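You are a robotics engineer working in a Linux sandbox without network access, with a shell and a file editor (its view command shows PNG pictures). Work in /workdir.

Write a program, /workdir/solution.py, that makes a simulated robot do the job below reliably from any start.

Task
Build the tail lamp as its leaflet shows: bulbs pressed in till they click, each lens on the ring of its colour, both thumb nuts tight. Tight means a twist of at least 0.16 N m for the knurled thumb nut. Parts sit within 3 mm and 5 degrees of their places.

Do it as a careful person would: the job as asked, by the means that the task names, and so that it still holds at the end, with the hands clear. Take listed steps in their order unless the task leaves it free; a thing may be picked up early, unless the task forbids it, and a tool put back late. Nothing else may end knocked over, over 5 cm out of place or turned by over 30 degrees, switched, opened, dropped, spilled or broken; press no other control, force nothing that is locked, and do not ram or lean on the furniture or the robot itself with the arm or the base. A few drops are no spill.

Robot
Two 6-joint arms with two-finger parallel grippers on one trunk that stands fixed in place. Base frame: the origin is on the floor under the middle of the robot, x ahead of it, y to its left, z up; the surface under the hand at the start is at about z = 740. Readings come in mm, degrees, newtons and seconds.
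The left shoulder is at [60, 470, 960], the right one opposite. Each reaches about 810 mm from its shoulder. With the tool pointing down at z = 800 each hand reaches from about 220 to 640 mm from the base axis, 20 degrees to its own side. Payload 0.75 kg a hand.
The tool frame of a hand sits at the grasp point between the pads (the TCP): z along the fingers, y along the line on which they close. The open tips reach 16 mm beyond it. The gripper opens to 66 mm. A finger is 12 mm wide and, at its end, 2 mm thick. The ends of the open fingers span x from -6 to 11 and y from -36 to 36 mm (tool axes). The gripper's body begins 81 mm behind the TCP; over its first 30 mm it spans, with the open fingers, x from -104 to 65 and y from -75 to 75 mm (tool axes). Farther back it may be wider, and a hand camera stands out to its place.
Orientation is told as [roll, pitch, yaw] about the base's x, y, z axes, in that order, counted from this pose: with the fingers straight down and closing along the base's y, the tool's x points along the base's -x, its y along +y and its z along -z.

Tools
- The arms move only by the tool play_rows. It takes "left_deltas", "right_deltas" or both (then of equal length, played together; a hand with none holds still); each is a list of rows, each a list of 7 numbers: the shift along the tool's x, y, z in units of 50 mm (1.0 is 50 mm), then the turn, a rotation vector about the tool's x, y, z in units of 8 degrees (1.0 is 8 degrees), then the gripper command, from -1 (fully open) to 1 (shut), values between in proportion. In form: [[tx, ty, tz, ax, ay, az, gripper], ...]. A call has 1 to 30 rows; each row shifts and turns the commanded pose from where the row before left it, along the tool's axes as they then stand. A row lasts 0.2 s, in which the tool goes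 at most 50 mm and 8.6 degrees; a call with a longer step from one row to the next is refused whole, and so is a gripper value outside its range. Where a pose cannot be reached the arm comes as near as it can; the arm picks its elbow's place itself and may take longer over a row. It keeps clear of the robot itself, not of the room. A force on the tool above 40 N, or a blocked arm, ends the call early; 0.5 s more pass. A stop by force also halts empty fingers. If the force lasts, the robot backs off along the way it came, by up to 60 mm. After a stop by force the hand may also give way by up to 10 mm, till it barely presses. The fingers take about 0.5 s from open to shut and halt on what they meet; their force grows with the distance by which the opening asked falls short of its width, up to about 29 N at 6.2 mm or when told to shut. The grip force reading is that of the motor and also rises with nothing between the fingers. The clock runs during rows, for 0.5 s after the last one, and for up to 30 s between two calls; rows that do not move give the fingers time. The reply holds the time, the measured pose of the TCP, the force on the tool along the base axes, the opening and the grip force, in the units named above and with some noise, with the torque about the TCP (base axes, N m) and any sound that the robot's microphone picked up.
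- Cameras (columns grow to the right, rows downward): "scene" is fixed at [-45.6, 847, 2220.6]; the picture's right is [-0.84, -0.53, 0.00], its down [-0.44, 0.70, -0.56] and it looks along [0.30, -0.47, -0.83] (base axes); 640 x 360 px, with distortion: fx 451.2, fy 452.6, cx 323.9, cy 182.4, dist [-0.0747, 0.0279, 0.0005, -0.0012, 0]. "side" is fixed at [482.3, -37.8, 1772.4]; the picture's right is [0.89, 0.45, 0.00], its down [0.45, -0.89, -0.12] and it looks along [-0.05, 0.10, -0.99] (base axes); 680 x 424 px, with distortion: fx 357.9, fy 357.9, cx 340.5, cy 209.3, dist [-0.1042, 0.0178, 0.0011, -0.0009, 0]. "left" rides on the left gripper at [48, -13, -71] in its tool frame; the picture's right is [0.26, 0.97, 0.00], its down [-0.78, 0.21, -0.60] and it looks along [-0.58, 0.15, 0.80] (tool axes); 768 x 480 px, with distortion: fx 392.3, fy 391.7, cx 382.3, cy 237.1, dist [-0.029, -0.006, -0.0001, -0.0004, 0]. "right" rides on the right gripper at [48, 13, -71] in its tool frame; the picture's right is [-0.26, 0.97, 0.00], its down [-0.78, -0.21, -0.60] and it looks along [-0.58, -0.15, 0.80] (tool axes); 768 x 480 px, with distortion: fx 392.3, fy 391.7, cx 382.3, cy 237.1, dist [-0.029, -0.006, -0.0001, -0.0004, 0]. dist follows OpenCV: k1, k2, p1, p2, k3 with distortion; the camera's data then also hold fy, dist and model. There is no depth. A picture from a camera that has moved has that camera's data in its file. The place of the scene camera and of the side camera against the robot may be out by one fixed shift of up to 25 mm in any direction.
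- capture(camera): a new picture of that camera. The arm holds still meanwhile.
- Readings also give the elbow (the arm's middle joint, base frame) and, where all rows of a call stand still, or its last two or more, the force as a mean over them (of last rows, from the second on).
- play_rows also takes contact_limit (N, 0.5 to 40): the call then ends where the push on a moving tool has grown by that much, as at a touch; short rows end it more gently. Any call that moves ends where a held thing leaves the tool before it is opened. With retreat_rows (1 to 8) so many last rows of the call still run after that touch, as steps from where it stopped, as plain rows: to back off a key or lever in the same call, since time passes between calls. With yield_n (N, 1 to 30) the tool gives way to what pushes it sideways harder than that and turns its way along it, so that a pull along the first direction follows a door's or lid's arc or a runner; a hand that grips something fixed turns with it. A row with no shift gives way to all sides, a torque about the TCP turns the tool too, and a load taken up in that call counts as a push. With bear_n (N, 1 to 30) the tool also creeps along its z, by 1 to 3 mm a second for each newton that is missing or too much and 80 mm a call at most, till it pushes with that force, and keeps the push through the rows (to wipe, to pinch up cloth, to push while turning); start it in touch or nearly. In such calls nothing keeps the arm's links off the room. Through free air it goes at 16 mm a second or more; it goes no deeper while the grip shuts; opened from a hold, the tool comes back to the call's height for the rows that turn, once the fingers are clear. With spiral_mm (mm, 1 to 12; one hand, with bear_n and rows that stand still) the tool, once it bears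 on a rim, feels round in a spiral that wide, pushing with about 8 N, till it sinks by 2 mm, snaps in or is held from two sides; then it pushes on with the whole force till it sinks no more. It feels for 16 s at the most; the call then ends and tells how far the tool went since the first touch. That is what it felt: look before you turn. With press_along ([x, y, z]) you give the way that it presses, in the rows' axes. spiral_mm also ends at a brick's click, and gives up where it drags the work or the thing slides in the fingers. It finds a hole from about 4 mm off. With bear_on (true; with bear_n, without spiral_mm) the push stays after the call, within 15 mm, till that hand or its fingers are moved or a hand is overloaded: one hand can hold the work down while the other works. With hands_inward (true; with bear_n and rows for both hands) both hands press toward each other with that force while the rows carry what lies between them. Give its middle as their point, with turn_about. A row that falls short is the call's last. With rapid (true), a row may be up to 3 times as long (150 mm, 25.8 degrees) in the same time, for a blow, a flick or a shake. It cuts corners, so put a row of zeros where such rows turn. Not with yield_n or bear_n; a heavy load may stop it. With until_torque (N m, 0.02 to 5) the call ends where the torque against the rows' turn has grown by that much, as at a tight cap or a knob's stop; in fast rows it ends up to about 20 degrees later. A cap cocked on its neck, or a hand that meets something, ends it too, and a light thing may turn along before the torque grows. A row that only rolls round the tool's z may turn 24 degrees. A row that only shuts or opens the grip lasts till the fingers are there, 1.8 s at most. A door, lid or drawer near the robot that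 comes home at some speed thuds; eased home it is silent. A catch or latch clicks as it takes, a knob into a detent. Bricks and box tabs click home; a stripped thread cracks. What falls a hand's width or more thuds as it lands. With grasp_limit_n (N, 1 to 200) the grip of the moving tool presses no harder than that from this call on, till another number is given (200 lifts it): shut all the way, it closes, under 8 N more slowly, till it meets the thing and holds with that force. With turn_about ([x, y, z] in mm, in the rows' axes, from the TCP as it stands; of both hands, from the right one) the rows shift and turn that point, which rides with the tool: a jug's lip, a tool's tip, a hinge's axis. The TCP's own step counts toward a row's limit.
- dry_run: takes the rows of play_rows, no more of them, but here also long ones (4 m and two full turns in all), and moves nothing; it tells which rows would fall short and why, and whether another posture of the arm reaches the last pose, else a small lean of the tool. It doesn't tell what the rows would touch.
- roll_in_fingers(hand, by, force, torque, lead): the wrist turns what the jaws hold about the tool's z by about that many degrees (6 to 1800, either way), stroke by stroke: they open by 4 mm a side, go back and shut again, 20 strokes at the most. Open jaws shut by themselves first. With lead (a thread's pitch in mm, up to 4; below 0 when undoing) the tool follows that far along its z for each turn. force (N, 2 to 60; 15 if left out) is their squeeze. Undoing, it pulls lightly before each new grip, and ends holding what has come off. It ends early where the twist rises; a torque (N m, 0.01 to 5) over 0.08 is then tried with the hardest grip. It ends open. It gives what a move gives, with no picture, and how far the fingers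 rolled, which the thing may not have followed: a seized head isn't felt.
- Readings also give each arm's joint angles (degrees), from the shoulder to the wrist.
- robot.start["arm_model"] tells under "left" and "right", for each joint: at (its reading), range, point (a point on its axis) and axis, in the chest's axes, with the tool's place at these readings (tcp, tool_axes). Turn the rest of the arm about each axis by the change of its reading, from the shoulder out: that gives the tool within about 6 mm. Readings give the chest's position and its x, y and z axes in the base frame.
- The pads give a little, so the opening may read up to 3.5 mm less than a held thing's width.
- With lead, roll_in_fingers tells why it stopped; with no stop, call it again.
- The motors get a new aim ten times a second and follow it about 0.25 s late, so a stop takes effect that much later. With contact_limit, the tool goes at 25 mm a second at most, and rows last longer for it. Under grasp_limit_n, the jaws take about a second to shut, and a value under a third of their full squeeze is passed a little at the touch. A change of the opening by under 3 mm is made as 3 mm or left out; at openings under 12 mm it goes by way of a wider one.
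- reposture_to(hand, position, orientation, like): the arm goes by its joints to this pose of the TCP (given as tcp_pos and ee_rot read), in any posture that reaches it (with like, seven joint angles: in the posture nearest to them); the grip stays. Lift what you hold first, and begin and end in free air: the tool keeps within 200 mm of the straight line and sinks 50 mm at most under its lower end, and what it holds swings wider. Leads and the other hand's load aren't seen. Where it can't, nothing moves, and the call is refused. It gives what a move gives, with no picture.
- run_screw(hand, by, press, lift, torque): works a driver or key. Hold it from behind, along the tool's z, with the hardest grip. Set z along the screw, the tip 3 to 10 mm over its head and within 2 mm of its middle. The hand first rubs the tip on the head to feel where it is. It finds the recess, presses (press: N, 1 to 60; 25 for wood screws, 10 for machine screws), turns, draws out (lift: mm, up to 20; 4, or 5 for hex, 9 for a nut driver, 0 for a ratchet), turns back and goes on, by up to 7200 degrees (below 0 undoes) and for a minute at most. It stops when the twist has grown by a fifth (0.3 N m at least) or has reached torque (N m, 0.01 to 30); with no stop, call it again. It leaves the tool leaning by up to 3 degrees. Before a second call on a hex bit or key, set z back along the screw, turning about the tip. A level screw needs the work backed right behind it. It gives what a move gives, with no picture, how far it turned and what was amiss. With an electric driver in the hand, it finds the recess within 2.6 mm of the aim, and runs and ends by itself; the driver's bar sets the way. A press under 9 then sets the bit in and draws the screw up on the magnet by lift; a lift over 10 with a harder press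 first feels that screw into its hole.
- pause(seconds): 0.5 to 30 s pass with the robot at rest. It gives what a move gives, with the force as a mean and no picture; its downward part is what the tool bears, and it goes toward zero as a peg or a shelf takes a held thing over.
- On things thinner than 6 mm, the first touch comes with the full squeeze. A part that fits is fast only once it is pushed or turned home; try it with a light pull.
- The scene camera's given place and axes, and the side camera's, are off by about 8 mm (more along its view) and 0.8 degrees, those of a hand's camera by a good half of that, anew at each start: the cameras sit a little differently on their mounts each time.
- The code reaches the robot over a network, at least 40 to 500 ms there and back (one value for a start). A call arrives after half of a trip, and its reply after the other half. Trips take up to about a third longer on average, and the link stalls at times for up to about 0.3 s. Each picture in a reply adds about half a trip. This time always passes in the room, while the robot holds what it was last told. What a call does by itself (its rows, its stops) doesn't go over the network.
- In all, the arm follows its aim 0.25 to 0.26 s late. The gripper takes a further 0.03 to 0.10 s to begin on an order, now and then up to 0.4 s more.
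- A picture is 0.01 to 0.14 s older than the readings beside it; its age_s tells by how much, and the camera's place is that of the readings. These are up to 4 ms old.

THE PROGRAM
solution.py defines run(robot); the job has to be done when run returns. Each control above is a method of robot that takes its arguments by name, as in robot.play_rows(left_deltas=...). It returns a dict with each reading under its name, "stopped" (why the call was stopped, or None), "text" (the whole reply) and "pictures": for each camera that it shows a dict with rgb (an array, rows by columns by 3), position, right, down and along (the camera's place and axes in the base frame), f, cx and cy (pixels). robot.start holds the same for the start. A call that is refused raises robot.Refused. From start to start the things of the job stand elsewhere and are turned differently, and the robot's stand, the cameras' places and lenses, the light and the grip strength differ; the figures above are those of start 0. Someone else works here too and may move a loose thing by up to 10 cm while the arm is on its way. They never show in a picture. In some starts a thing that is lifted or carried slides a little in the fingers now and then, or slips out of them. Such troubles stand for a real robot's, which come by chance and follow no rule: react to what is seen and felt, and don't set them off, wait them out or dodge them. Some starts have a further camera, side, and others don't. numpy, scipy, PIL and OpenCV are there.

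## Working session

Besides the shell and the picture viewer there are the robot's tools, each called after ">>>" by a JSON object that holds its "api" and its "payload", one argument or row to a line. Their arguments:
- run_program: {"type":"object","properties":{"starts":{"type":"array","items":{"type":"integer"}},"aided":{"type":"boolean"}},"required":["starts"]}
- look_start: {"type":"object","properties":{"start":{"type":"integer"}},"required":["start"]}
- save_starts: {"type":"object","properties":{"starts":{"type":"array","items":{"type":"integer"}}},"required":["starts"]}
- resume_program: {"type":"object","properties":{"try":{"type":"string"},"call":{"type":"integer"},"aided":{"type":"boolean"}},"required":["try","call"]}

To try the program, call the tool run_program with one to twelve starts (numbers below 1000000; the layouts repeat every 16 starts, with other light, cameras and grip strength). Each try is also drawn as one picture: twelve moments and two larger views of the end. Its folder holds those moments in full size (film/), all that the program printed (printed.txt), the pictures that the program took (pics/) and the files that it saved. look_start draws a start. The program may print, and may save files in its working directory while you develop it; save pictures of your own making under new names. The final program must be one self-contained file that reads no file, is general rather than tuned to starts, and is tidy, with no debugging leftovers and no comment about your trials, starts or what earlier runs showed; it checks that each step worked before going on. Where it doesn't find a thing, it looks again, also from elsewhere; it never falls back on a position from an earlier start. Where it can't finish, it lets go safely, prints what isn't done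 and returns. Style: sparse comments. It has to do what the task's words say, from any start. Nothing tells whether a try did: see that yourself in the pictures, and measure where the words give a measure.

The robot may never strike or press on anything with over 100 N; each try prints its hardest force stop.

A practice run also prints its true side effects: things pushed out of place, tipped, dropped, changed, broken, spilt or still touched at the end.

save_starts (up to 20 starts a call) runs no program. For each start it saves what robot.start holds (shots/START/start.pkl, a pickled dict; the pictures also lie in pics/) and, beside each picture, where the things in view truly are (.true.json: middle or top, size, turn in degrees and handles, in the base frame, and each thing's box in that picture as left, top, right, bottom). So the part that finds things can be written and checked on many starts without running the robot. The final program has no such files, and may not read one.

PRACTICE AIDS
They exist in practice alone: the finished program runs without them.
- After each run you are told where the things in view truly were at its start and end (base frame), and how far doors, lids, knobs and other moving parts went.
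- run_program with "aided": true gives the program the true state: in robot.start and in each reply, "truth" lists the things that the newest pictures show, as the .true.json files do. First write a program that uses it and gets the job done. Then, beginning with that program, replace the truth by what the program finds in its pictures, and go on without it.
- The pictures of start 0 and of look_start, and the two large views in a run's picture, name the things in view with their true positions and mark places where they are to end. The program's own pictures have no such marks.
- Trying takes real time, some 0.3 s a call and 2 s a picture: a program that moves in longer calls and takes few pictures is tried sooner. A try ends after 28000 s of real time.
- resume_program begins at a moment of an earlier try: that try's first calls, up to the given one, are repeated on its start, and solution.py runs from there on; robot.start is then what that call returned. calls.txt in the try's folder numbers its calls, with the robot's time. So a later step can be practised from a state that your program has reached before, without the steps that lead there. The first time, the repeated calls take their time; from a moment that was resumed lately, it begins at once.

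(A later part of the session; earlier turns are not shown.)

```bash
cd /workdir; cat dev/src/30_view.py dev/src/40_housing.py dev/src/50_shapes.py
```

```text
def camera_pose(picture):
    u, _, vt = np.linalg.svd(np.stack([picture["right"], picture["down"], picture["along"]], 1))
    return pose(picture["position"], u @ vt)


def sample(image, uv):
    uv = np.asarray(uv, np.float32)
    return cv2.remap(image, uv[..., 0], uv[..., 1], cv2.INTER_LINEAR, borderMode=cv2.BORDER_REPLICATE)


def finger_points(opening, sections):
    """Corners of both fingers' cross-sections in the tool frame."""
    return np.array([[[x, side * (opening / 2 + y), z] for z, xs, ys in sections for x in xs for y in ys]
                     for side in (-1, 1)])


FINGER = [(16, (-2.5, 9.5), (0, 2)), (3, (-5, 12), (0, 7)), (-12, (-8.5, 15.5), (0.5, 13)),
          (-37, (-14, 21), (2.5, 24)), (-42, (-18, 28), (3, 31)), (-62, (-20, 34), (4, 33))]


class View:
    """A hand camera's picture with its true pose."""

    def __init__(self, picture, arm):
        self.rgb = cv2.GaussianBlur(np.asarray(picture["rgb"], np.float32), (0, 0), 0.7)
        self.tones = 16 * np.sqrt(self.rgb) @ np.float32([[0.3, 1, 0.5], [0.3, 0, -1], [0.3, -1, 0.5]])
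        self.focal = np.array([picture["f"], picture.get("fy", picture["f"])])
        self.middle = np.array([picture["cx"], picture["cy"]])
        self.dist = np.array(picture.get("dist", np.zeros(5)), float)
        self.size = np.array(self.rgb.shape[1::-1])
        self.arm, self.reading, self.width = arm, arm.reading, arm.width
        self.update()

    def update(self):
        self.tool = self.arm.corrected(self.reading)
        self.pose = self.tool @ self.arm.camera()
        self.clear = np.ones(self.rgb.shape[:2], np.uint8)
        for sections in zip(FINGER, FINGER[1:]):
            for corners in finger_points(self.width, sections):
                uv = np.clip(self.project(apply(self.tool, corners)), -4000, 4000).astype(np.int32)
                cv2.fillConvexPoly(self.clear, cv2.convexHull(uv), 0)
        self.clear = cv2.erode(self.clear, np.ones((13, 13), np.uint8), borderValue=0)

    @property
    def eye(self):
        return self.pose[:3, 3]

    def scale(self, point):
        return self.focal[0] / length(point - self.eye)

    def project(self, P):
        c = (np.asarray(P, float) - self.eye) @ self.pose[:3, :3]
        x, y = c[..., 0] / np.maximum(c[..., 2], 1), c[..., 1] / np.maximum(c[..., 2], 1)
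        k1, k2, p1, p2, k3 = self.dist
        r = np.minimum(x * x + y * y, 2.0)
        g = 1 + r * (k1 + r * (k2 + r * k3))
        bent = [x * g + 2 * p1 * x * y + p2 * (r + 2 * x * x), y * g + p1 * (r + 2 * y * y) + 2 * p2 * x * y]
        return np.stack(bent, -1) * self.focal + self.middle

    def rays(self, uv):
        K = np.array([[self.focal[0], 0, self.middle[0]], [0, self.focal[1], self.middle[1]], [0, 0, 1]])
        flat = cv2.undistortPoints(np.array(uv, float).reshape(-1, 1, 2), K, self.dist).reshape(-1, 2)
        return unit(np.c_[flat, np.ones(len(flat))]) @ self.pose[:3, :3].T

    def sees(self, uv):
        uv = np.clip(uv, 0, self.size - 1).astype(int)
        return self.clear[uv[..., 1], uv[..., 0]] > 0

    def outline(self, points, along, out):
        """Pixels of edge points and their outward normals in the picture."""
        uv = self.project(points)
        t = self.project(points + 0.1 * along) - uv
        n = unit(np.c_[t[:, 1], -t[:, 0]])
        return uv, n * np.sign(np.sum(n * (self.project(points + 0.1 * out) - uv), 1))[:, None]


def find_edges(image, uv, normals, reach, contrast):
    """Along each normal, the nearby place where the image falls most steeply."""
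    t = np.arange(-reach - 1.5, reach + 1.6, 0.5)
    profile = sample(image, uv[:, None] + normals[:, None] * t[None, :, None])
    fall, t = profile[:, :-2] - profile[:, 2:], t[1:-1]
    if fall.ndim == 3:
        fall = length(fall)
    peaks = (fall[:, 1:-1] >= fall[:, :-2]) & (fall[:, 1:-1] >= fall[:, 2:])
    k = 1 + np.argmax(peaks * (fall * np.exp(-0.5 * (t / reach) ** 2))[:, 1:-1], 1)
    a, b, c = (fall[np.arange(len(k)), k + i] for i in (-1, 0, 1))
    offset = t[k] + 0.25 * np.clip((a - c) / np.minimum(a - 2 * b + c, -1e-6), -2, 2)
    return uv + normals * offset[:, None], (b > contrast) & (b >= a) & (b >= c)


def circle(centre, radius, n=48, inward=False):
    """Points, tangents and outward directions of a level circle."""
    a = np.arange(n) * 2 * np.pi / n
    out = np.c_[np.cos(a), np.sin(a), 0 * a]
    return np.stack([centre + radius * out, np.cross(Z, out), -out if inward else out], 1)


def moved_edges(T, edges):
    return apply(T, edges[:, 0]), edges[:, 1] @ T[:3, :3].T, edges[:, 2] @ T[:3, :3].T


TABLE, PLATE, PITCH, STUD, RING = 740.0, 16.2, 72.0, 136.0, (26.4, 33.0)
SOCKETS = (-PITCH, 0.0, PITCH)
RINGS = np.vstack([circle([0, y, PLATE], r, 64, r == RING[0]) for y in SOCKETS for r in RING])


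def fit_rings(view, housing, spread, reaches=(8, 5, 3, 2, 2)):
    """Fits the housing's pose to its painted rings; returns the pose, its information and the edge count."""
    red, x = np.ascontiguousarray(view.rgb[..., 0]), np.zeros(6)
    for reach in reaches:
        uv, normals = view.outline(*moved_edges(housing @ twist(x), RINGS))
        found, ok = find_edges(red, uv, normals, reach, 14)
        ok &= view.sees(uv)

        def misfit(x):
            return np.sum((view.project(apply(housing @ twist(x), RINGS[ok, 0])) - found[ok]) * normals[ok], 1)
        x, information = solve(misfit, x, spread, max(reach / 4, 0.4))
    return housing @ twist(x), information, int(np.sum(np.abs(misfit(x)) < 0.7))


def search_rings(view, housing, span, yaws):
    """Coarse search for the row of rings around an expected pose."""
    step = 2.0
    gx, gy = np.meshgrid(np.arange(-span[0] - 50, span[0] + 50, step), np.arange(-span[1] - 130, span[1] + 130, step))
    uv = view.project(apply(housing, np.stack([gx, gy, 0 * gx + PLATE], -1)))
    red = np.log(sample(np.ascontiguousarray(view.rgb[..., 0]), uv) + 10)
    ridges = np.clip(cv2.GaussianBlur(red, (0, 0), 1.0) - cv2.GaussianBlur(red, (0, 0), 3.0), -0.3, 0.4)
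    ridges = (ridges * view.sees(uv)).astype(np.float32)
    tx, ty = np.meshgrid(np.arange(-70, 71, step), np.arange(-134, 135, step))
    best = (-np.inf,)
    for scale, yaw in itertools.product((0.86, 0.93, 1.0, 1.08, 1.16), yaws):
        centres = [scale * y * rot(Z * yaw)[:2, 1] for y in SOCKETS]
        bands = sum(np.exp(-0.5 * ((np.hypot(tx - cx, ty - cy) - scale * np.mean(RING)) / 3) ** 2) for cx, cy in centres)
        bands -= cv2.GaussianBlur(bands, (0, 0), 3.0)
        match = cv2.filter2D(ridges, -1, (bands / np.linalg.norm(bands)).astype(np.float32), borderType=cv2.BORDER_CONSTANT)
        match *= (np.abs(gx) < span[0]) & (np.abs(gy) < span[1])
        k = np.unravel_index(match.argmax(), match.shape)
        best = max(best, (match[k], gx[k], gy[k], yaw, scale))
    _, x, y, yaw, scale = best
    found = housing @ flat_pose([x, y, 0], yaw)
    return shifted(found, (apply(found, Z * PLATE) - view.eye) * (1 / scale - 1))


BIAS_SPREAD = np.array([1.0, 1.0, 1.0, 1.5, 4.0, 4.0, 4.0, 4.0, 4.0, 0.4, 0.4, 0.4, 40.0, 40.0, 8.0, 0.4, 0.4, 5.0])


def calibrate(arm, housing, sightings):
    """Joint offsets, camera mount and stand that explain how the housing looked from each pose."""
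    def misfit(bias):
        camera = arm.camera(bias)
        return np.concatenate([whiten @ untwist(inverse(arm.corrected(reading, bias) @ camera @ seen) @ housing)
                               for reading, seen, whiten in sightings])
    arm.bias = solve(misfit, arm.bias, BIAS_SPREAD, soft=None if len(sightings) < 5 else 3.0)[0]
    return np.sqrt(np.mean(misfit(arm.bias).reshape(-1, 6) ** 2, 1))


def sighting(view, found, information):
    noise = 0.25 * np.linalg.inv(information) + np.diag([0.2, 0.2, 0.2, 0.04, 0.04, 0.04]) ** 2
    return view.reading, inverse(view.pose) @ found, np.linalg.cholesky(np.linalg.inv(noise)).T


def lathe(*profile):
    """Corners of a solid of revolution about z, from (radius, height) pairs."""
    return np.vstack([circle([0, 0, h], r, 40)[:, 0] for r, h in profile])


def stadium(half, radius, height):
    """Edge points of a level slot shape that runs along y."""
    ends = circle([0, 0, height], radius, 2 * int(radius))
    ends[:, 0, 1] += half * np.sign(ends[:, 0, 1])
    sides = [[[side * radius, y, height], side * Y, side * X] for side in (-1, 1) for y in np.arange(-half, half, 3.0)]
    return np.vstack([ends, sides])


def bezel_face():
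    rims = np.vstack([circle([0, y, 8], 35.9, 64) for y in SOCKETS])
    tabs = stadium(STUD, 14.3, 8)
    return np.vstack([rims[np.abs(rims[:, 0, 0]) > 17], tabs[np.abs(tabs[:, 0, 1]) > 107],
                      *[circle([0, y, 8], 30, 56, True) for y in SOCKETS]])


class Shape:
    """A thing as convex pieces, lines on its upper side, and upright posts (x, y, top, radius) that fill it."""

    def __init__(self, middle, radius, posts, pieces=(), lines=np.zeros((0, 3, 3))):
        self.middle, self.radius, self.pieces, self.lines = middle * Z, radius, pieces, lines
        self.filling = np.array(posts, float)
        self.corners = np.vstack(pieces)[::5] if pieces else np.vstack([lines[::6, 0], lines[::6, 0] * [1, 1, 0]])

    def posts(self, T):
        tops, radii = apply(T, self.filling[:, :3]), self.filling[:, 3]
        return np.c_[tops + np.outer(radii * length(T[:2, 2]), Z), radii]

    def hulls(self, view, T):
        for piece in self.pieces:
            uv = view.project(apply(T, piece)).astype(np.float32)
            order = cv2.convexHull(uv, returnPoints=False).ravel()
            yield piece[order], uv[order]

    def edges(self, view, T):
        """Points that show as edges, and their normals in the picture."""
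        def depth(hull, uv):
            return np.array([cv2.pointPolygonTest(hull, (float(u), float(v)), True) for u, v in uv])
        hulls = list(self.hulls(view, T))
        uv, across = view.outline(*moved_edges(T, self.lines))
        shown = depth(hulls[0][1], uv) > 1.5 if hulls else np.ones(len(uv), bool)
        points, normals = [self.lines[shown, 0]], [across[shown]]
        for corners, uv in hulls:
            steps = np.roll(uv, -1, 0) - uv
            ends = np.cumsum(length(steps))
            stations = np.arange(0.5, ends[-1], max(2.5, ends[-1] / 120))
            k = np.searchsorted(ends, stations)
            back = ((ends[k] - stations) / length(steps[k]))[:, None]
            shown = np.ones(len(k), bool)
            for _, other in hulls:
                if other is not uv:
                    shown &= depth(other, uv[k] + (1 - back) * steps[k]) <= 0
            points.append((back * corners[k] + (1 - back) * np.roll(corners, -1, 0)[k])[shown])
            normals.append(unit(steps[k, ::-1] * [1, -1])[shown])
        return np.vstack(points), np.vstack(normals)

    def mask(self, view, T):
        mask = np.zeros(view.clear.shape, np.uint8)
        for _, uv in self.hulls(view, T):
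            cv2.fillConvexPoly(mask, np.clip(uv, -4000, 4000).round().astype(np.int32), 1)
        if not self.pieces:
            for point in apply(T, self.lines[:, 0] - 3 * self.lines[:, 2] - 4 * Z):
                u, v = np.clip(view.project(point), -4000, 4000)
                cv2.circle(mask, (int(u), int(v)), int(6 * view.scale(point)), 1, -1)
        return mask


WEDGE = np.array([[i * x, j * y, z] for i in (-1, 1) for j in (-1, 1)
                  for x, y, z in ((1.8, 7, 0), (2.8, 7, 1), (1.8, 8, 1), (2.8, 7, 10), (1.8, 8, 10))])
SHAPES = {
    "reflector": Shape(10, 25, [(0, 0, 20, 25)], [lathe((25, 0), (25, 19.2), (24.5, 19.7))],
                       np.vstack([circle(19.6 * Z, 24.7, 60), circle(4 * Z, 12, 36)])),
    "bulb": Shape(21, 21, [(0, 0, 5, 7), (0, 0, 19, 10), (0, 0, 33, 10), (0, 0, 41, 6)],
                  [lathe((7.8, 10), (10, 13.8), (10, 33), (8.2, 38), (4.3, 41), (1, 41.8)), WEDGE]),
    "lens": Shape(24, 31, [(0, 0, 2, 30.6), (0, 0, 32, 27.7), (0, 0, 40, 25.5), (0, 0, 46, 20), (0, 0, 50, 10)],
                  [lathe((27.7, 2), (27.7, 32), (26.2, 39), (22, 44.7), (15.5, 48.4), (8, 49.7)),
                   lathe((30.6, 0), (30.6, 2))]),
    "nut": Shape(7, 11, [(0, 0, 14.5, 11)], [lathe((11, 0), (11, 14.5))],
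                 np.vstack([circle(14.5 * Z, 11, 32), circle(14.5 * Z, 3.2, 24)])),
    "bezel": Shape(4, 37, [(0, y, 8, 37) for y in SOCKETS] + [(0, y, 8, 15) for y in (-STUD, -118, 118, STUD)],
                   lines=bezel_face()),
    "plate": Shape(8, 43, [(0, y, 16, 43) for y in np.linspace(-113, 113, 11)] + [(-45, PITCH, 20, 16)],
                   [np.vstack([stadium(113, 43, z)[:, 0] for z in (0.5, 15.5)])], RINGS),
    "socket": Shape(6, 12, [(0, 0, 12, 11.8)], lines=circle(12 * Z, 11.5, 32)),
    "stud": Shape(9, 3, [(0, 0, 18, 3)], [lathe((3, 3), (3, 17), (2, 18))]),
}


class Assembly:
    """The housing with whatever has been fitted to it."""

    def __init__(self):
        self.members = ([(SHAPES["plate"], pose())] + [(SHAPES["socket"], pose([0, y, 16])) for y in SOCKETS]
                        + [(SHAPES["stud"], pose([0, y, 16])) for y in (-STUD, STUD)])

    def posts(self, T):
        return np.vstack([shape.posts(T @ seat) for shape, seat in self.members])

    def edges(self, view, T):
        edges = [(seat, *shape.edges(view, T @ seat)) for shape, seat in self.members]
        points, normals = np.vstack([apply(seat, P) for seat, P, _ in edges]), np.vstack([n for _, _, n in edges])
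        shown = ~hidden(apply(T, points), view.eye, self.posts(T))
        return points[shown], normals[shown]


def hidden(points, eye, posts):
    """Which points lie behind or inside one of the posts."""
    rays = (eye - points)[:, None]
    away = posts[:, :3] - points[:, None]
    nearest = np.sum(away[..., :2] * rays[..., :2], -1) / np.sum(rays[..., :2] ** 2, -1)
    share = np.clip(np.minimum(nearest, away[..., 2] / rays[..., 2]), 0, 1)
    return ((length((away - share[..., None] * rays)[..., :2]) < posts[:, 3] - 0.8) & (away[..., 2] > 0.8)).any(1)


def fit_shape(view, shape, T, frame, spread, reaches, posts=np.zeros((0, 4))):
    """Fits a pose to the edges, with that spread of errors in the frame; also returns the share of edges met."""
    x, within = np.zeros(6), inverse(frame) @ T

    def misfit(x):
        return np.sum((view.project(apply(frame @ twist(x) @ within, P[ok])) - found[ok]) * normals[ok], 1)
    for span in reaches:
        T, reach = frame @ twist(x) @ within, max(span * view.scale(frame[:3, 3]), 2)
        P, normals = shape.edges(view, T)
        uv = view.project(apply(T, P))
        shown = view.sees(uv) & ~hidden(apply(T, P), view.eye, posts)
        found, ok = find_edges(view.tones, uv, normals, reach, 3.0)
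        ok &= shown
        x = solve(lambda x: misfit(x) / 2, x, np.array(spread, float), max(reach / 8, 0.3), 2)[0]
    met = np.abs(misfit(x)) < max(1.6, 0.5 * view.scale(frame[:3, 3]))
    return frame @ twist(x) @ within, met.sum() / max(shown.sum(), 40)


def slide(view, shape, T, span):
    """The level shift at which a shape's edges meet most contrast."""
    P, normals = shape.edges(view, T)
    steps = np.linspace(-span, span, 21)
    shifts = np.array([[x, y, 0] for x in steps for y in steps])
    uv = view.project(apply(T, P) + shifts[:, None])
    across = normals * max(1.5, 0.08 * span * view.scale(T[:3, 3]))
    contrast = length(sample(view.tones, uv + across) - sample(view.tones, uv - across))
    return shifts[np.mean(np.minimum(contrast, 20) * view.sees(uv), 1).argmax()]
```

```bash
cd /workdir; cat dev/src/55_parts.py dev/src/60_bench.py
```

```text
LYING = pose([-21, 0, 10], np.stack([Y, Z, X], 1))


class Part:
    """A loose part. A bulb's frame has its origin at the wedge's tip and y along the wedge's width."""

    def __init__(self, kind, T, score=0.0, colour=None):
        self.kind, self.shape, self.pose, self.colour = kind, SHAPES[kind], T, colour
        self.score = self.edges = score

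    @property
    def spot(self):
        return np.r_[apply(self.pose, self.shape.middle)[:2], TABLE]

    @property
    def posts(self):
        return self.shape.posts(self.pose)

    def __str__(self):
        return f"{self.colour} {self.kind}" if self.colour else self.kind


def table_grid(frame, step):
    """The part of the bench top on which loose things can lie."""
    gx, gy = np.meshgrid(np.arange(-250, 180, step), np.arange(-460, 440, step), indexing="ij")
    return apply(frame, np.stack([gx, gy, 0 * gx], -1))


def hues(view, frame):
    """Per pixel: how much redder and greener than the bench's wood it is, and how much brighter."""
    logs = np.log(view.rgb + 8) @ np.float32([[1, -0.5, 0], [0, 1, 1], [-1, -0.5, 0]])
    grid = table_grid(frame, 6).reshape(-1, 3)
    x, y, _ = apply(inverse(frame), grid).T
    uv = view.project(grid)
    wood = view.sees(uv) & (x > -205) & (x < 135) & (np.abs(y) < 335) & (np.hypot(x, np.maximum(np.abs(y) - 113, 0)) > 55)
    values = sample(logs, uv[wood][None])[0] if wood.sum() > 30 else logs[view.clear > 0]
    values = values[(values[:, 0] > 0.2) & (values[:, 0] < 1.3)]
    return logs - np.median(values, 0).astype(np.float32) if len(values) else logs


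def foreign(hue):
    """0 for wood, in light or shade, and 1 for anything else."""
    warm, green = hue[..., 0], hue[..., 1]
    return np.clip(np.maximum.reduce([-warm / 0.2 - 0.35, warm / 0.4 - 0.6, np.abs(green) / 0.06 - 0.7]), 0, 1)


def judge(view, hue, kind, T):
    """Fits a part to the picture near a pose on the table, and scores it by its edges and its colour."""
    part = Part(kind, T)
    spread = [8, 8, 0.01, 0.01, 0.01, 15 if kind == "bulb" else 0.01]
    part.pose, part.edges = fit_shape(view, part.shape, T, pose(part.spot), spread, (3, 2, 1.2, 0.8))
    shown = view.sees(view.project(apply(part.pose, part.shape.corners))).mean()
    mask = part.shape.mask(view, part.pose)
    near, far = (cv2.dilate(mask, np.ones((n, n), np.uint8)) for n in (5, 5 + int(8 * view.scale(part.spot))))
    inner = hue[cv2.erode(mask, np.ones((3, 3), np.uint8)) & view.clear > 0]
    around = hue[(far > near) & (view.clear > 0)]
    if min(len(inner), len(around)) < 30 or shown < 0.6:
        return part
    warm, green, light = np.median(inner, 0)
    shade = np.percentile(inner[:, 2], 20)
    if kind == "reflector":
        likely = warm < 0.12 and shade < -0.2
    elif kind == "bulb":
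        likely = -0.7 < warm < -0.12 and light > -0.08
    elif kind == "lens":
        likely = warm > 0.7 or (warm < -0.12 and shade > -0.5)
        part.colour = "white" if warm < 0 else "red" if green < -0.3 else "orange"
    else:
        hole, face = (np.median(sample(hue, view.project(apply(part.pose, lathe((r, 14.5))))[None])[0], 0) for r in (1.3, 7))
        likely = hole[2] < face[2] - 0.3 and (face[1] > 0.04 or face[2] > 0.15)
    filled = min(foreign(inner).mean() / (0.35 if kind in ("reflector", "nut") else 0.8), 1)
    part.score = likely * part.edges * filled * (1 - 0.7 * foreign(around).mean()) * min(1, shown + 0.25)
    part.evidence = np.array([part.edges, filled, foreign(around).mean(), shown, warm, green, light, likely])  #D
    return part


def find_parts(view, hue, frame, taken):
    """The loose parts that a view shows on the table, away from the posts in taken."""
    grid = table_grid(frame, 2)
    uv = view.project(grid + 10 * Z)
    seen = view.sees(uv).astype(np.float32)
    detail = cv2.morphologyEx(hue[..., 2], cv2.MORPH_GRADIENT, np.ones((3, 3), np.uint8))
    marks = sample(foreign(hue), uv) * seen
    busy = np.maximum(marks, sample(np.clip(detail / 0.12 - 0.7, 0, 1), uv) * seen)
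    steep = length(grid - view.eye) < 1.75 * (view.eye[2] - TABLE)
    radii = 2 * np.hypot(*np.mgrid[-25:26, -25:26])

    def share(r0, r1):
        band = ((radii >= r0) & (radii <= r1)).astype(np.float32)
        return cv2.filter2D(busy, -1, band) / np.maximum(cv2.filter2D(seen, -1, band), 0.6 * band.sum())
    parts = []
    for kinds, blob in ((("nut", "bulb"), share(0, 11) - share(22, 28)), (("reflector", "lens"), share(12, 26) - share(38, 46))):
        for i, j in np.argwhere((blob == cv2.dilate(blob, np.ones((15, 15), np.uint8))) & (blob > 0.3) & steep):
            if gap(grid[i, j], taken) < 6:
                continue
            close = length(grid - grid[i, j]) < 26
            offsets, weights = (grid - grid[i, j])[close, :2], (marks + 0.3 * busy)[close] ** 2 + 1e-4
            yaw = heading(np.linalg.eigh(np.cov(offsets.T, aweights=weights))[1][:, 1])
            for kind in kinds:
                shape, middle = SHAPES[kind], grid[i, j] + 10 * Z
                if kind == "lens":
                    middle += (view.eye - middle) * 14 / (view.eye - middle)[2]
                place = [*middle[:2], TABLE]
                for T in [flat_pose(place, yaw + turn) @ LYING for turn in (0, 180)] if kind == "bulb" else [pose(place)]:
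                    parts.append(judge(view, hue, kind, shifted(T, slide(view, shape, T, 8 + shape.radius / 2.5))))
    return distinct([part for part in parts if part.score > 0.55 and gap(part.spot, taken) > 6])


def gap(points, posts):
    """Level distance from points to the nearest post."""
    return np.min(length(points[..., None, :2] - posts[:, :2]) - posts[:, 3], -1, initial=1000)


def distinct(parts):
    """Of parts that would overlap, the best."""
    kept = []
    for part in sorted(parts, key=lambda part: -part.score):
        if all(length(part.spot - other.spot) > 0.7 * (part.shape.radius + other.shape.radius) for other in kept):
            kept.append(part)
    return kept


def find_bezel(view, frame):
    """The best match for the bezel that lies apart from the housing, with its share of edges as its score."""
    grid = table_grid(frame, 2) + 16 * Z
    uv = view.project(grid)
    x, y, _ = np.moveaxis(apply(inverse(frame), grid), -1, 0)
    marks = (sample(foreign(hues(view, frame)), uv) - 0.3) * view.sees(uv)
    best = (-np.inf,)
    for yaw in range(-30, 31, 3):
        lines, template = moved_edges(flat_pose([0, 0, 0], yaw), SHAPES["bezel"].lines), np.zeros((171, 171), np.float32)
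        for side in (-1, 1):
            cells = np.round((lines[0] + 3 * side * lines[2]) / 2).astype(int) + 85
            np.add.at(template, (cells[:, 0], cells[:, 1]), -side)
        match = cv2.filter2D(marks.astype(np.float32), -1, template, borderType=cv2.BORDER_CONSTANT) * (np.abs(x) > 60)
        best = max(best, (match.max(), match.argmax(), yaw))
    T = flat_pose(grid.reshape(-1, 3)[best[1]] - 8 * Z, heading(frame[:3, 0]) + best[2])
    options = []
    for y in SOCKETS:
        guess = T @ pose(y * Y)
        found, share = fit_shape(view, SHAPES["bezel"], guess, guess, [6, 6, 1, 0.01, 0.01, 3], (4, 3, 2, 1.2, 0.8))
        shown = view.sees(view.project(apply(found, SHAPES["bezel"].corners))).mean()
        options.append(Part("bezel", found, share * min(1, shown + 0.3)))
    return max(options, key=lambda part: part.score)


CELL = 6.0
BODY = np.array([[x, y, z, r] for x, y, z, r in
                 [(0, -62, -96, 18), (0, -30, -96, 20), (0, 0, -96, 22), (0, 30, -96, 20), (0, 62, -96, 18),
                  (48, 0, -88, 28), (-45, 0, -100, 22), (-88, -22, -97, 18), (-88, 22, -97, 18),
                  (0, 0, -140, 42), (0, 0, -200, 45)]], float)


def hand_spheres(arm, tool, opening):
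    """Spheres (x, y, z, radius) that cover the fingers, the hand and the forearm."""
    corners = finger_points(opening, FINGER)
    middles = (corners[:, 0::4] + corners[:, 2::4]) / 2, (corners[:, 1::4] + corners[:, 3::4]) / 2
    fingers = np.hstack([corners, *middles, (corners[:, 4:16] + corners[:, :12]) / 2]).reshape(-1, 3)
    elbow, wrist, _ = arm.links(arm.joints(tool))
    forearm = [[*(wrist + s * (elbow - wrist)), 42] for s in (0.25, 0.5, 0.75, 1)]
    return np.vstack([np.c_[apply(tool, fingers), np.zeros(len(fingers))],
                      np.c_[apply(tool, BODY[:, :3]), BODY[:, 3]], forearm])


def outside(sideways, above):
    """Distance from an upright prism, given the distances from its side and from its top."""
    return np.where((sideways > 0) & (above > 0), np.hypot(sideways, above), np.maximum(sideways, above))


class Bench:
    """What is known of the bench, and safe ways over it."""

    def __init__(self, robot):
        self.robot = robot
        self.left, self.right = self.arms = Arm(robot, "left"), Arm(robot, "right")
        self.frame = self.housing = flat_pose([450, 0, TABLE])
        self.lamp = Assembly()
        self.parts = []
        self.bare = np.zeros(table_grid(self.frame, CELL).shape[:2], bool)

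    def other(self, arm):
        return self.right if arm is self.left else self.left

    def leaflets(self, P):
        x, _, z = apply(inverse(self.frame), P).T
        return outside(150 + 0.15 * z - x, z - 270)

    def apart(self, arm, spheres):
        other = self.other(arm)
        others = hand_spheres(other, other.tool, other.opening)
        return (length(spheres[:, None, :3] - others[:, :3]) - others[:, 3]).min(1)

    def air(self, arm, tool, floor=TABLE + 68):
        """Room between the hand with its load and everything on the bench, the leaflets and the other arm."""
        spheres = hand_spheres(arm, tool, arm.opening)
        if arm.load:
            corners = apply(tool @ arm.held, arm.load.shape.corners)
            spheres = np.vstack([spheres, np.c_[corners, 0 * corners[:, 0]]])
        P, r = spheres[:, :3], spheres[:, 3]
        return np.min(np.minimum.reduce([P[:, 2] - floor, self.leaflets(P), self.apart(arm, spheres)]) - r)

    def posts(self, without=None):
        return np.vstack([self.lamp.posts(self.housing)] + [part.posts for part in self.parts if part is not without])

    def obstacles(self, near, without=None):
        """Posts for all that stands near a point, known or not."""
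        unknown = cv2.morphologyEx(np.uint8(~self.bare), cv2.MORPH_OPEN, np.ones((2, 2), np.uint8)) > 0
        cells = table_grid(self.frame, CELL)[unknown]
        posts = np.vstack([self.posts(without), np.c_[cells + 16 * Z, np.full(len(cells), CELL / 2)]])
        return posts[length(posts[:, :2] - near[:2]) - posts[:, 3] < np.where(posts[:, 2] > TABLE + 17, 190, 75)]

    def room(self, arm, tool, opening, posts):
        """Room round a hand that is down among the things."""
        spheres = hand_spheres(arm, tool, opening)
        P, r = spheres[:, :3], spheres[:, 3]
        low = P[:, 2] - r < TABLE + 90
        things = outside(length(P[low, None, :2] - posts[:, :2]) - posts[:, 3], P[low, 2:] - posts[:, 2]) - r[low, None]
        return min(things.min(initial=50), np.min(self.leaflets(P) - r), np.min((P[:, 2] - TABLE - r)[r > 0]) - 10)

    def travel(self, arm, goal):
        """Moves between two poses above the parts, by a detour if the direct way lacks room."""
        start = arm.tool
        wanted = min(self.air(arm, start) - 3, self.air(arm, goal) - 3, 25)
        back = unit(arm.shoulder - (start[:3, 3] + goal[:3, 3]) / 2) * [1, 1, 0]
        middle = arm.corrected(arm.forward((arm.motors(start) + arm.motors(goal)) / 2))
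        routes = [[goal]] + [[shifted(middle, up * Z + near * back), goal]
                             for up, near in ((30, 30), (60, 70), (110, 120))] + [[self.rest(arm), goal]]

        def room(route):
            return min(self.air(arm, arm.corrected(arm.forward(q))) for a, b in zip([start, *route], route)
                       for q in arm.way(a, b, 40, by_joints=True))
        route = next((r for r in routes if room(r) >= wanted), None) or max(routes, key=room)
        arm.move(*route, speed=40, by_joints=True)

    def rest(self, arm):
        return pose([290, -390 * arm.mirror, TABLE + 270], hand_axes(20 * arm.mirror))

    def park(self, arm):
        if length(arm.tool[:3, 3] - self.rest(arm)[:3, 3]) > 30:
            self.travel(arm, self.rest(arm))

    def facing(self, arm, point):
        return heading(point - arm.shoulder)

    def ring_views(self, arm):
        """Poses from which the arm's camera sees most of the rings."""
        target = apply(self.housing, Z * PLATE)
        view = arm.look()
        for yaw, lean, roll, distance, row in itertools.product((-50, -20, 10, 40, 70), (-12, 10, 30), (-22, 0, 22),
                                                                (210, 310), (80, 210)):
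            axes = hand_axes(self.facing(arm, target) - yaw * arm.mirror, lean) @ rot(X * roll)
            tool = arm.viewpoint(target, distance, axes, (382, row))
            if arm.ease(tool) > 11 and self.air(arm, tool) > 35:
                rings = apply(view.tool @ inverse(tool) @ self.housing, RINGS[:, 0])
                if view.sees(view.project(rings)).mean() > 0.65:
                    yield tool

    def telling_views(self, arm, count):
        """The ring views that together tell most about the arm's errors, in a short tour."""
        def information(tool):
            reading = arm.forward(arm.motors(tool))

            def seen(bias):
                return untwist(inverse(self.housing) @ tool @ arm.camera()
                               @ inverse(arm.corrected(reading, bias) @ arm.camera(bias)) @ self.housing)
            J = jacobian(seen, arm.bias, seen(arm.bias)) / np.array([0.3, 0.3, 0.4, 0.1, 0.3, 0.1])[:, None]
            return J.T @ J
        options = [(tool, information(tool)) for tool in self.ring_views(arm)]
        known, chosen = np.diag(1 / BIAS_SPREAD ** 2), []
        while options and len(chosen) < count:
            tool, gain = options.pop(int(np.argmax([np.linalg.slogdet(known + gain)[1] for _, gain in options])))
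            known = known + gain
            chosen.append(tool)
        q = arm.joints(arm.reading)
        while chosen:
            tool = chosen.pop(int(np.argmin([length(arm.motors(t) - q) for t in chosen])))
            q = arm.motors(tool)
            yield tool

    def find_housing(self, arm, known):
        """Looks from one place after another until the rings show; returns the view and the fit."""
        for dx, dy, yaw in ((0, 0, 25), (-50, 0, 0), (0, 110, 25), (0, -110, 25), (70, 0, 40), (-90, 0, 50), (0, 0, -15)):
            target = apply(self.housing, [dx, dy, PLATE])
            options = [arm.viewpoint(target, 370, hand_axes(yaw * arm.mirror, lean), (382, 100)) for lean in range(0, 50, 5)]
            tool = next((t for t in options if arm.ease(t) > 10 and self.air(arm, t) > 35), None)
            if tool is None:
                continue
            self.travel(arm, tool)
            view = arm.look()
            guess = search_rings(view, self.housing, (70, 70) if known else (140, 220), range(-24, 25, 3))
            found, information, count = fit_rings(view, guess, [30, 30, 30, 8, 8, 8])
            if count > 210 and angle(found[:3, 2], Z) < 12:
                return view, found, information
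        raise Trouble("the housing was not found")

    def calibrate(self, arm, known):
        """Learns the arm's reading errors from views of the housing; the first arm also fixes the housing's place."""
        view, found, information = self.find_housing(arm, known)
        if not known:
            level = turned(found, -rotvec(found[:3, :3]) * [1, 1, 0], view.tool[:3, 3] - HAND * view.tool[:3, 2])
            self.frame = self.housing = flat_pose([*level[:2, 3], TABLE], heading(level[:3, 0]))
        sightings = [sighting(view, found, information)]
        calibrate(arm, self.housing, sightings)
        for tool in self.telling_views(arm, 12):
            self.travel(arm, tool)
            view = arm.look()
            guess = search_rings(view, self.housing, (30, 30), (-4, 0, 4)) if len(sightings) < 5 else self.housing
            found, information, count = fit_rings(view, guess, [20, 20, 20, 6, 6, 6])
            if count > 190:
                sightings.append(sighting(view, found, information))
                misfit = calibrate(arm, self.housing, sightings)
        if len(sightings) < 7 or np.median(misfit) > 3:
            raise Trouble(f"the {arm.side} arm could not be calibrated")

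    def viewpoints(self, arm, target, distance, row=110, yaws=(0, 25, -25, 50, -50)):
        """Poses that show the target, the steepest view first."""
        for lean, yaw in itertools.product(range(-15, 50, 10), yaws):
            tool = arm.viewpoint(target, distance, hand_axes(self.facing(arm, target) - yaw * arm.mirror, lean), (382, row))
            if arm.ease(tool) > 7 and self.air(arm, tool) > 15:
                yield tool

    def look_from(self, arm, tool):
        self.travel(arm, tool)
        return arm.look()

    def clear_around(self, posts):
        self.bare |= gap(table_grid(self.frame, CELL), posts + np.outer(0.7 * (posts[:, 2] - TABLE), [0, 0, 0, 1])) < 8

    def covered(self, view, spots, shift=np.eye(4)):
        """The spots at which a part would show well, also if the camera had moved by shift."""
        around = apply(inverse(shift), spots[:, None] + lathe((20, 0), (20, 30))[::8])
        eye = apply(shift, view.eye)
        return view.sees(view.project(around)).all(1) & (length(spots - eye) < 1.6 * (eye[2] - TABLE))

    def note(self, view):
        """Brings the list of loose parts and the map of bare bench up to date from a view."""
        hue, grid = hues(view, self.frame), table_grid(self.frame, CELL)
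        uv = view.project(grid)
        self.bare |= view.sees(uv) & (sample(foreign(hue), uv) < 0.5)
        bezels = [part for part in self.parts if part.kind == "bezel"]
        taken = np.vstack([self.lamp.posts(self.housing)] + [part.posts for part in bezels])
        known = [judge(view, hue, part.kind, part.pose) if self.covered(view, part.spot[None])[0] else part
                 for part in self.parts if part.kind != "bezel"]
        self.parts = bezels + distinct([part for part in known if part.score > 0.4] + find_parts(view, hue, self.frame, taken))
        self.clear_around(self.posts())

    def sweep(self, arm, spots, height=270):
        """Looks from one place after another until the spots were all in view; yields after each look."""
        view = arm.look()
        targets = spots[np.random.default_rng().permutation(len(spots))[:40]]
        options = [tool for target in targets for yaw in (-10, 35)
                   for tool in itertools.islice(self.viewpoints(arm, target, height, 100, [yaw]), 1)]
        shows = np.array([self.covered(view, spots, tool @ inverse(view.tool)) for tool in options])
        while options and shows.sum(1).max() > 2:
            ways = np.array([length(tool[:3, 3] - arm.tool[:3, 3]) for tool in options])
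            best = np.argmax(shows.sum(1) / (ways + 500))
            shows &= ~shows[best]
            self.note(self.look_from(arm, options[best]))
            yield

    def side_of(self, arm):
        spots = table_grid(self.frame, 22).reshape(-1, 3)
        x, y, _ = apply(inverse(self.frame), spots).T
        own = length(spots - arm.shoulder) < length(spots - self.other(arm).shoulder) + 30
        return spots[own & (x > -200) & (x < 135) & (y > -420) & (y < 380) & (gap(spots, self.posts()) > 15)]

    def find_bezel(self, arm):
        for x, y in ((100, 0), (100, 90), (100, -90), (-100, 0), (40, 0), (100, 180), (100, -180)):
            for tool in itertools.islice(self.viewpoints(arm, apply(self.frame, [x, y, 0]), 320, 110, (40, 20)), 1):
                bezel = find_bezel(self.look_from(arm, tool), self.frame)
                if bezel.score > 0.75:
                    self.parts = [part for part in self.parts if part.kind != "bezel"] + [bezel]
                    return bezel
        raise Trouble("the bezel was not found")
```

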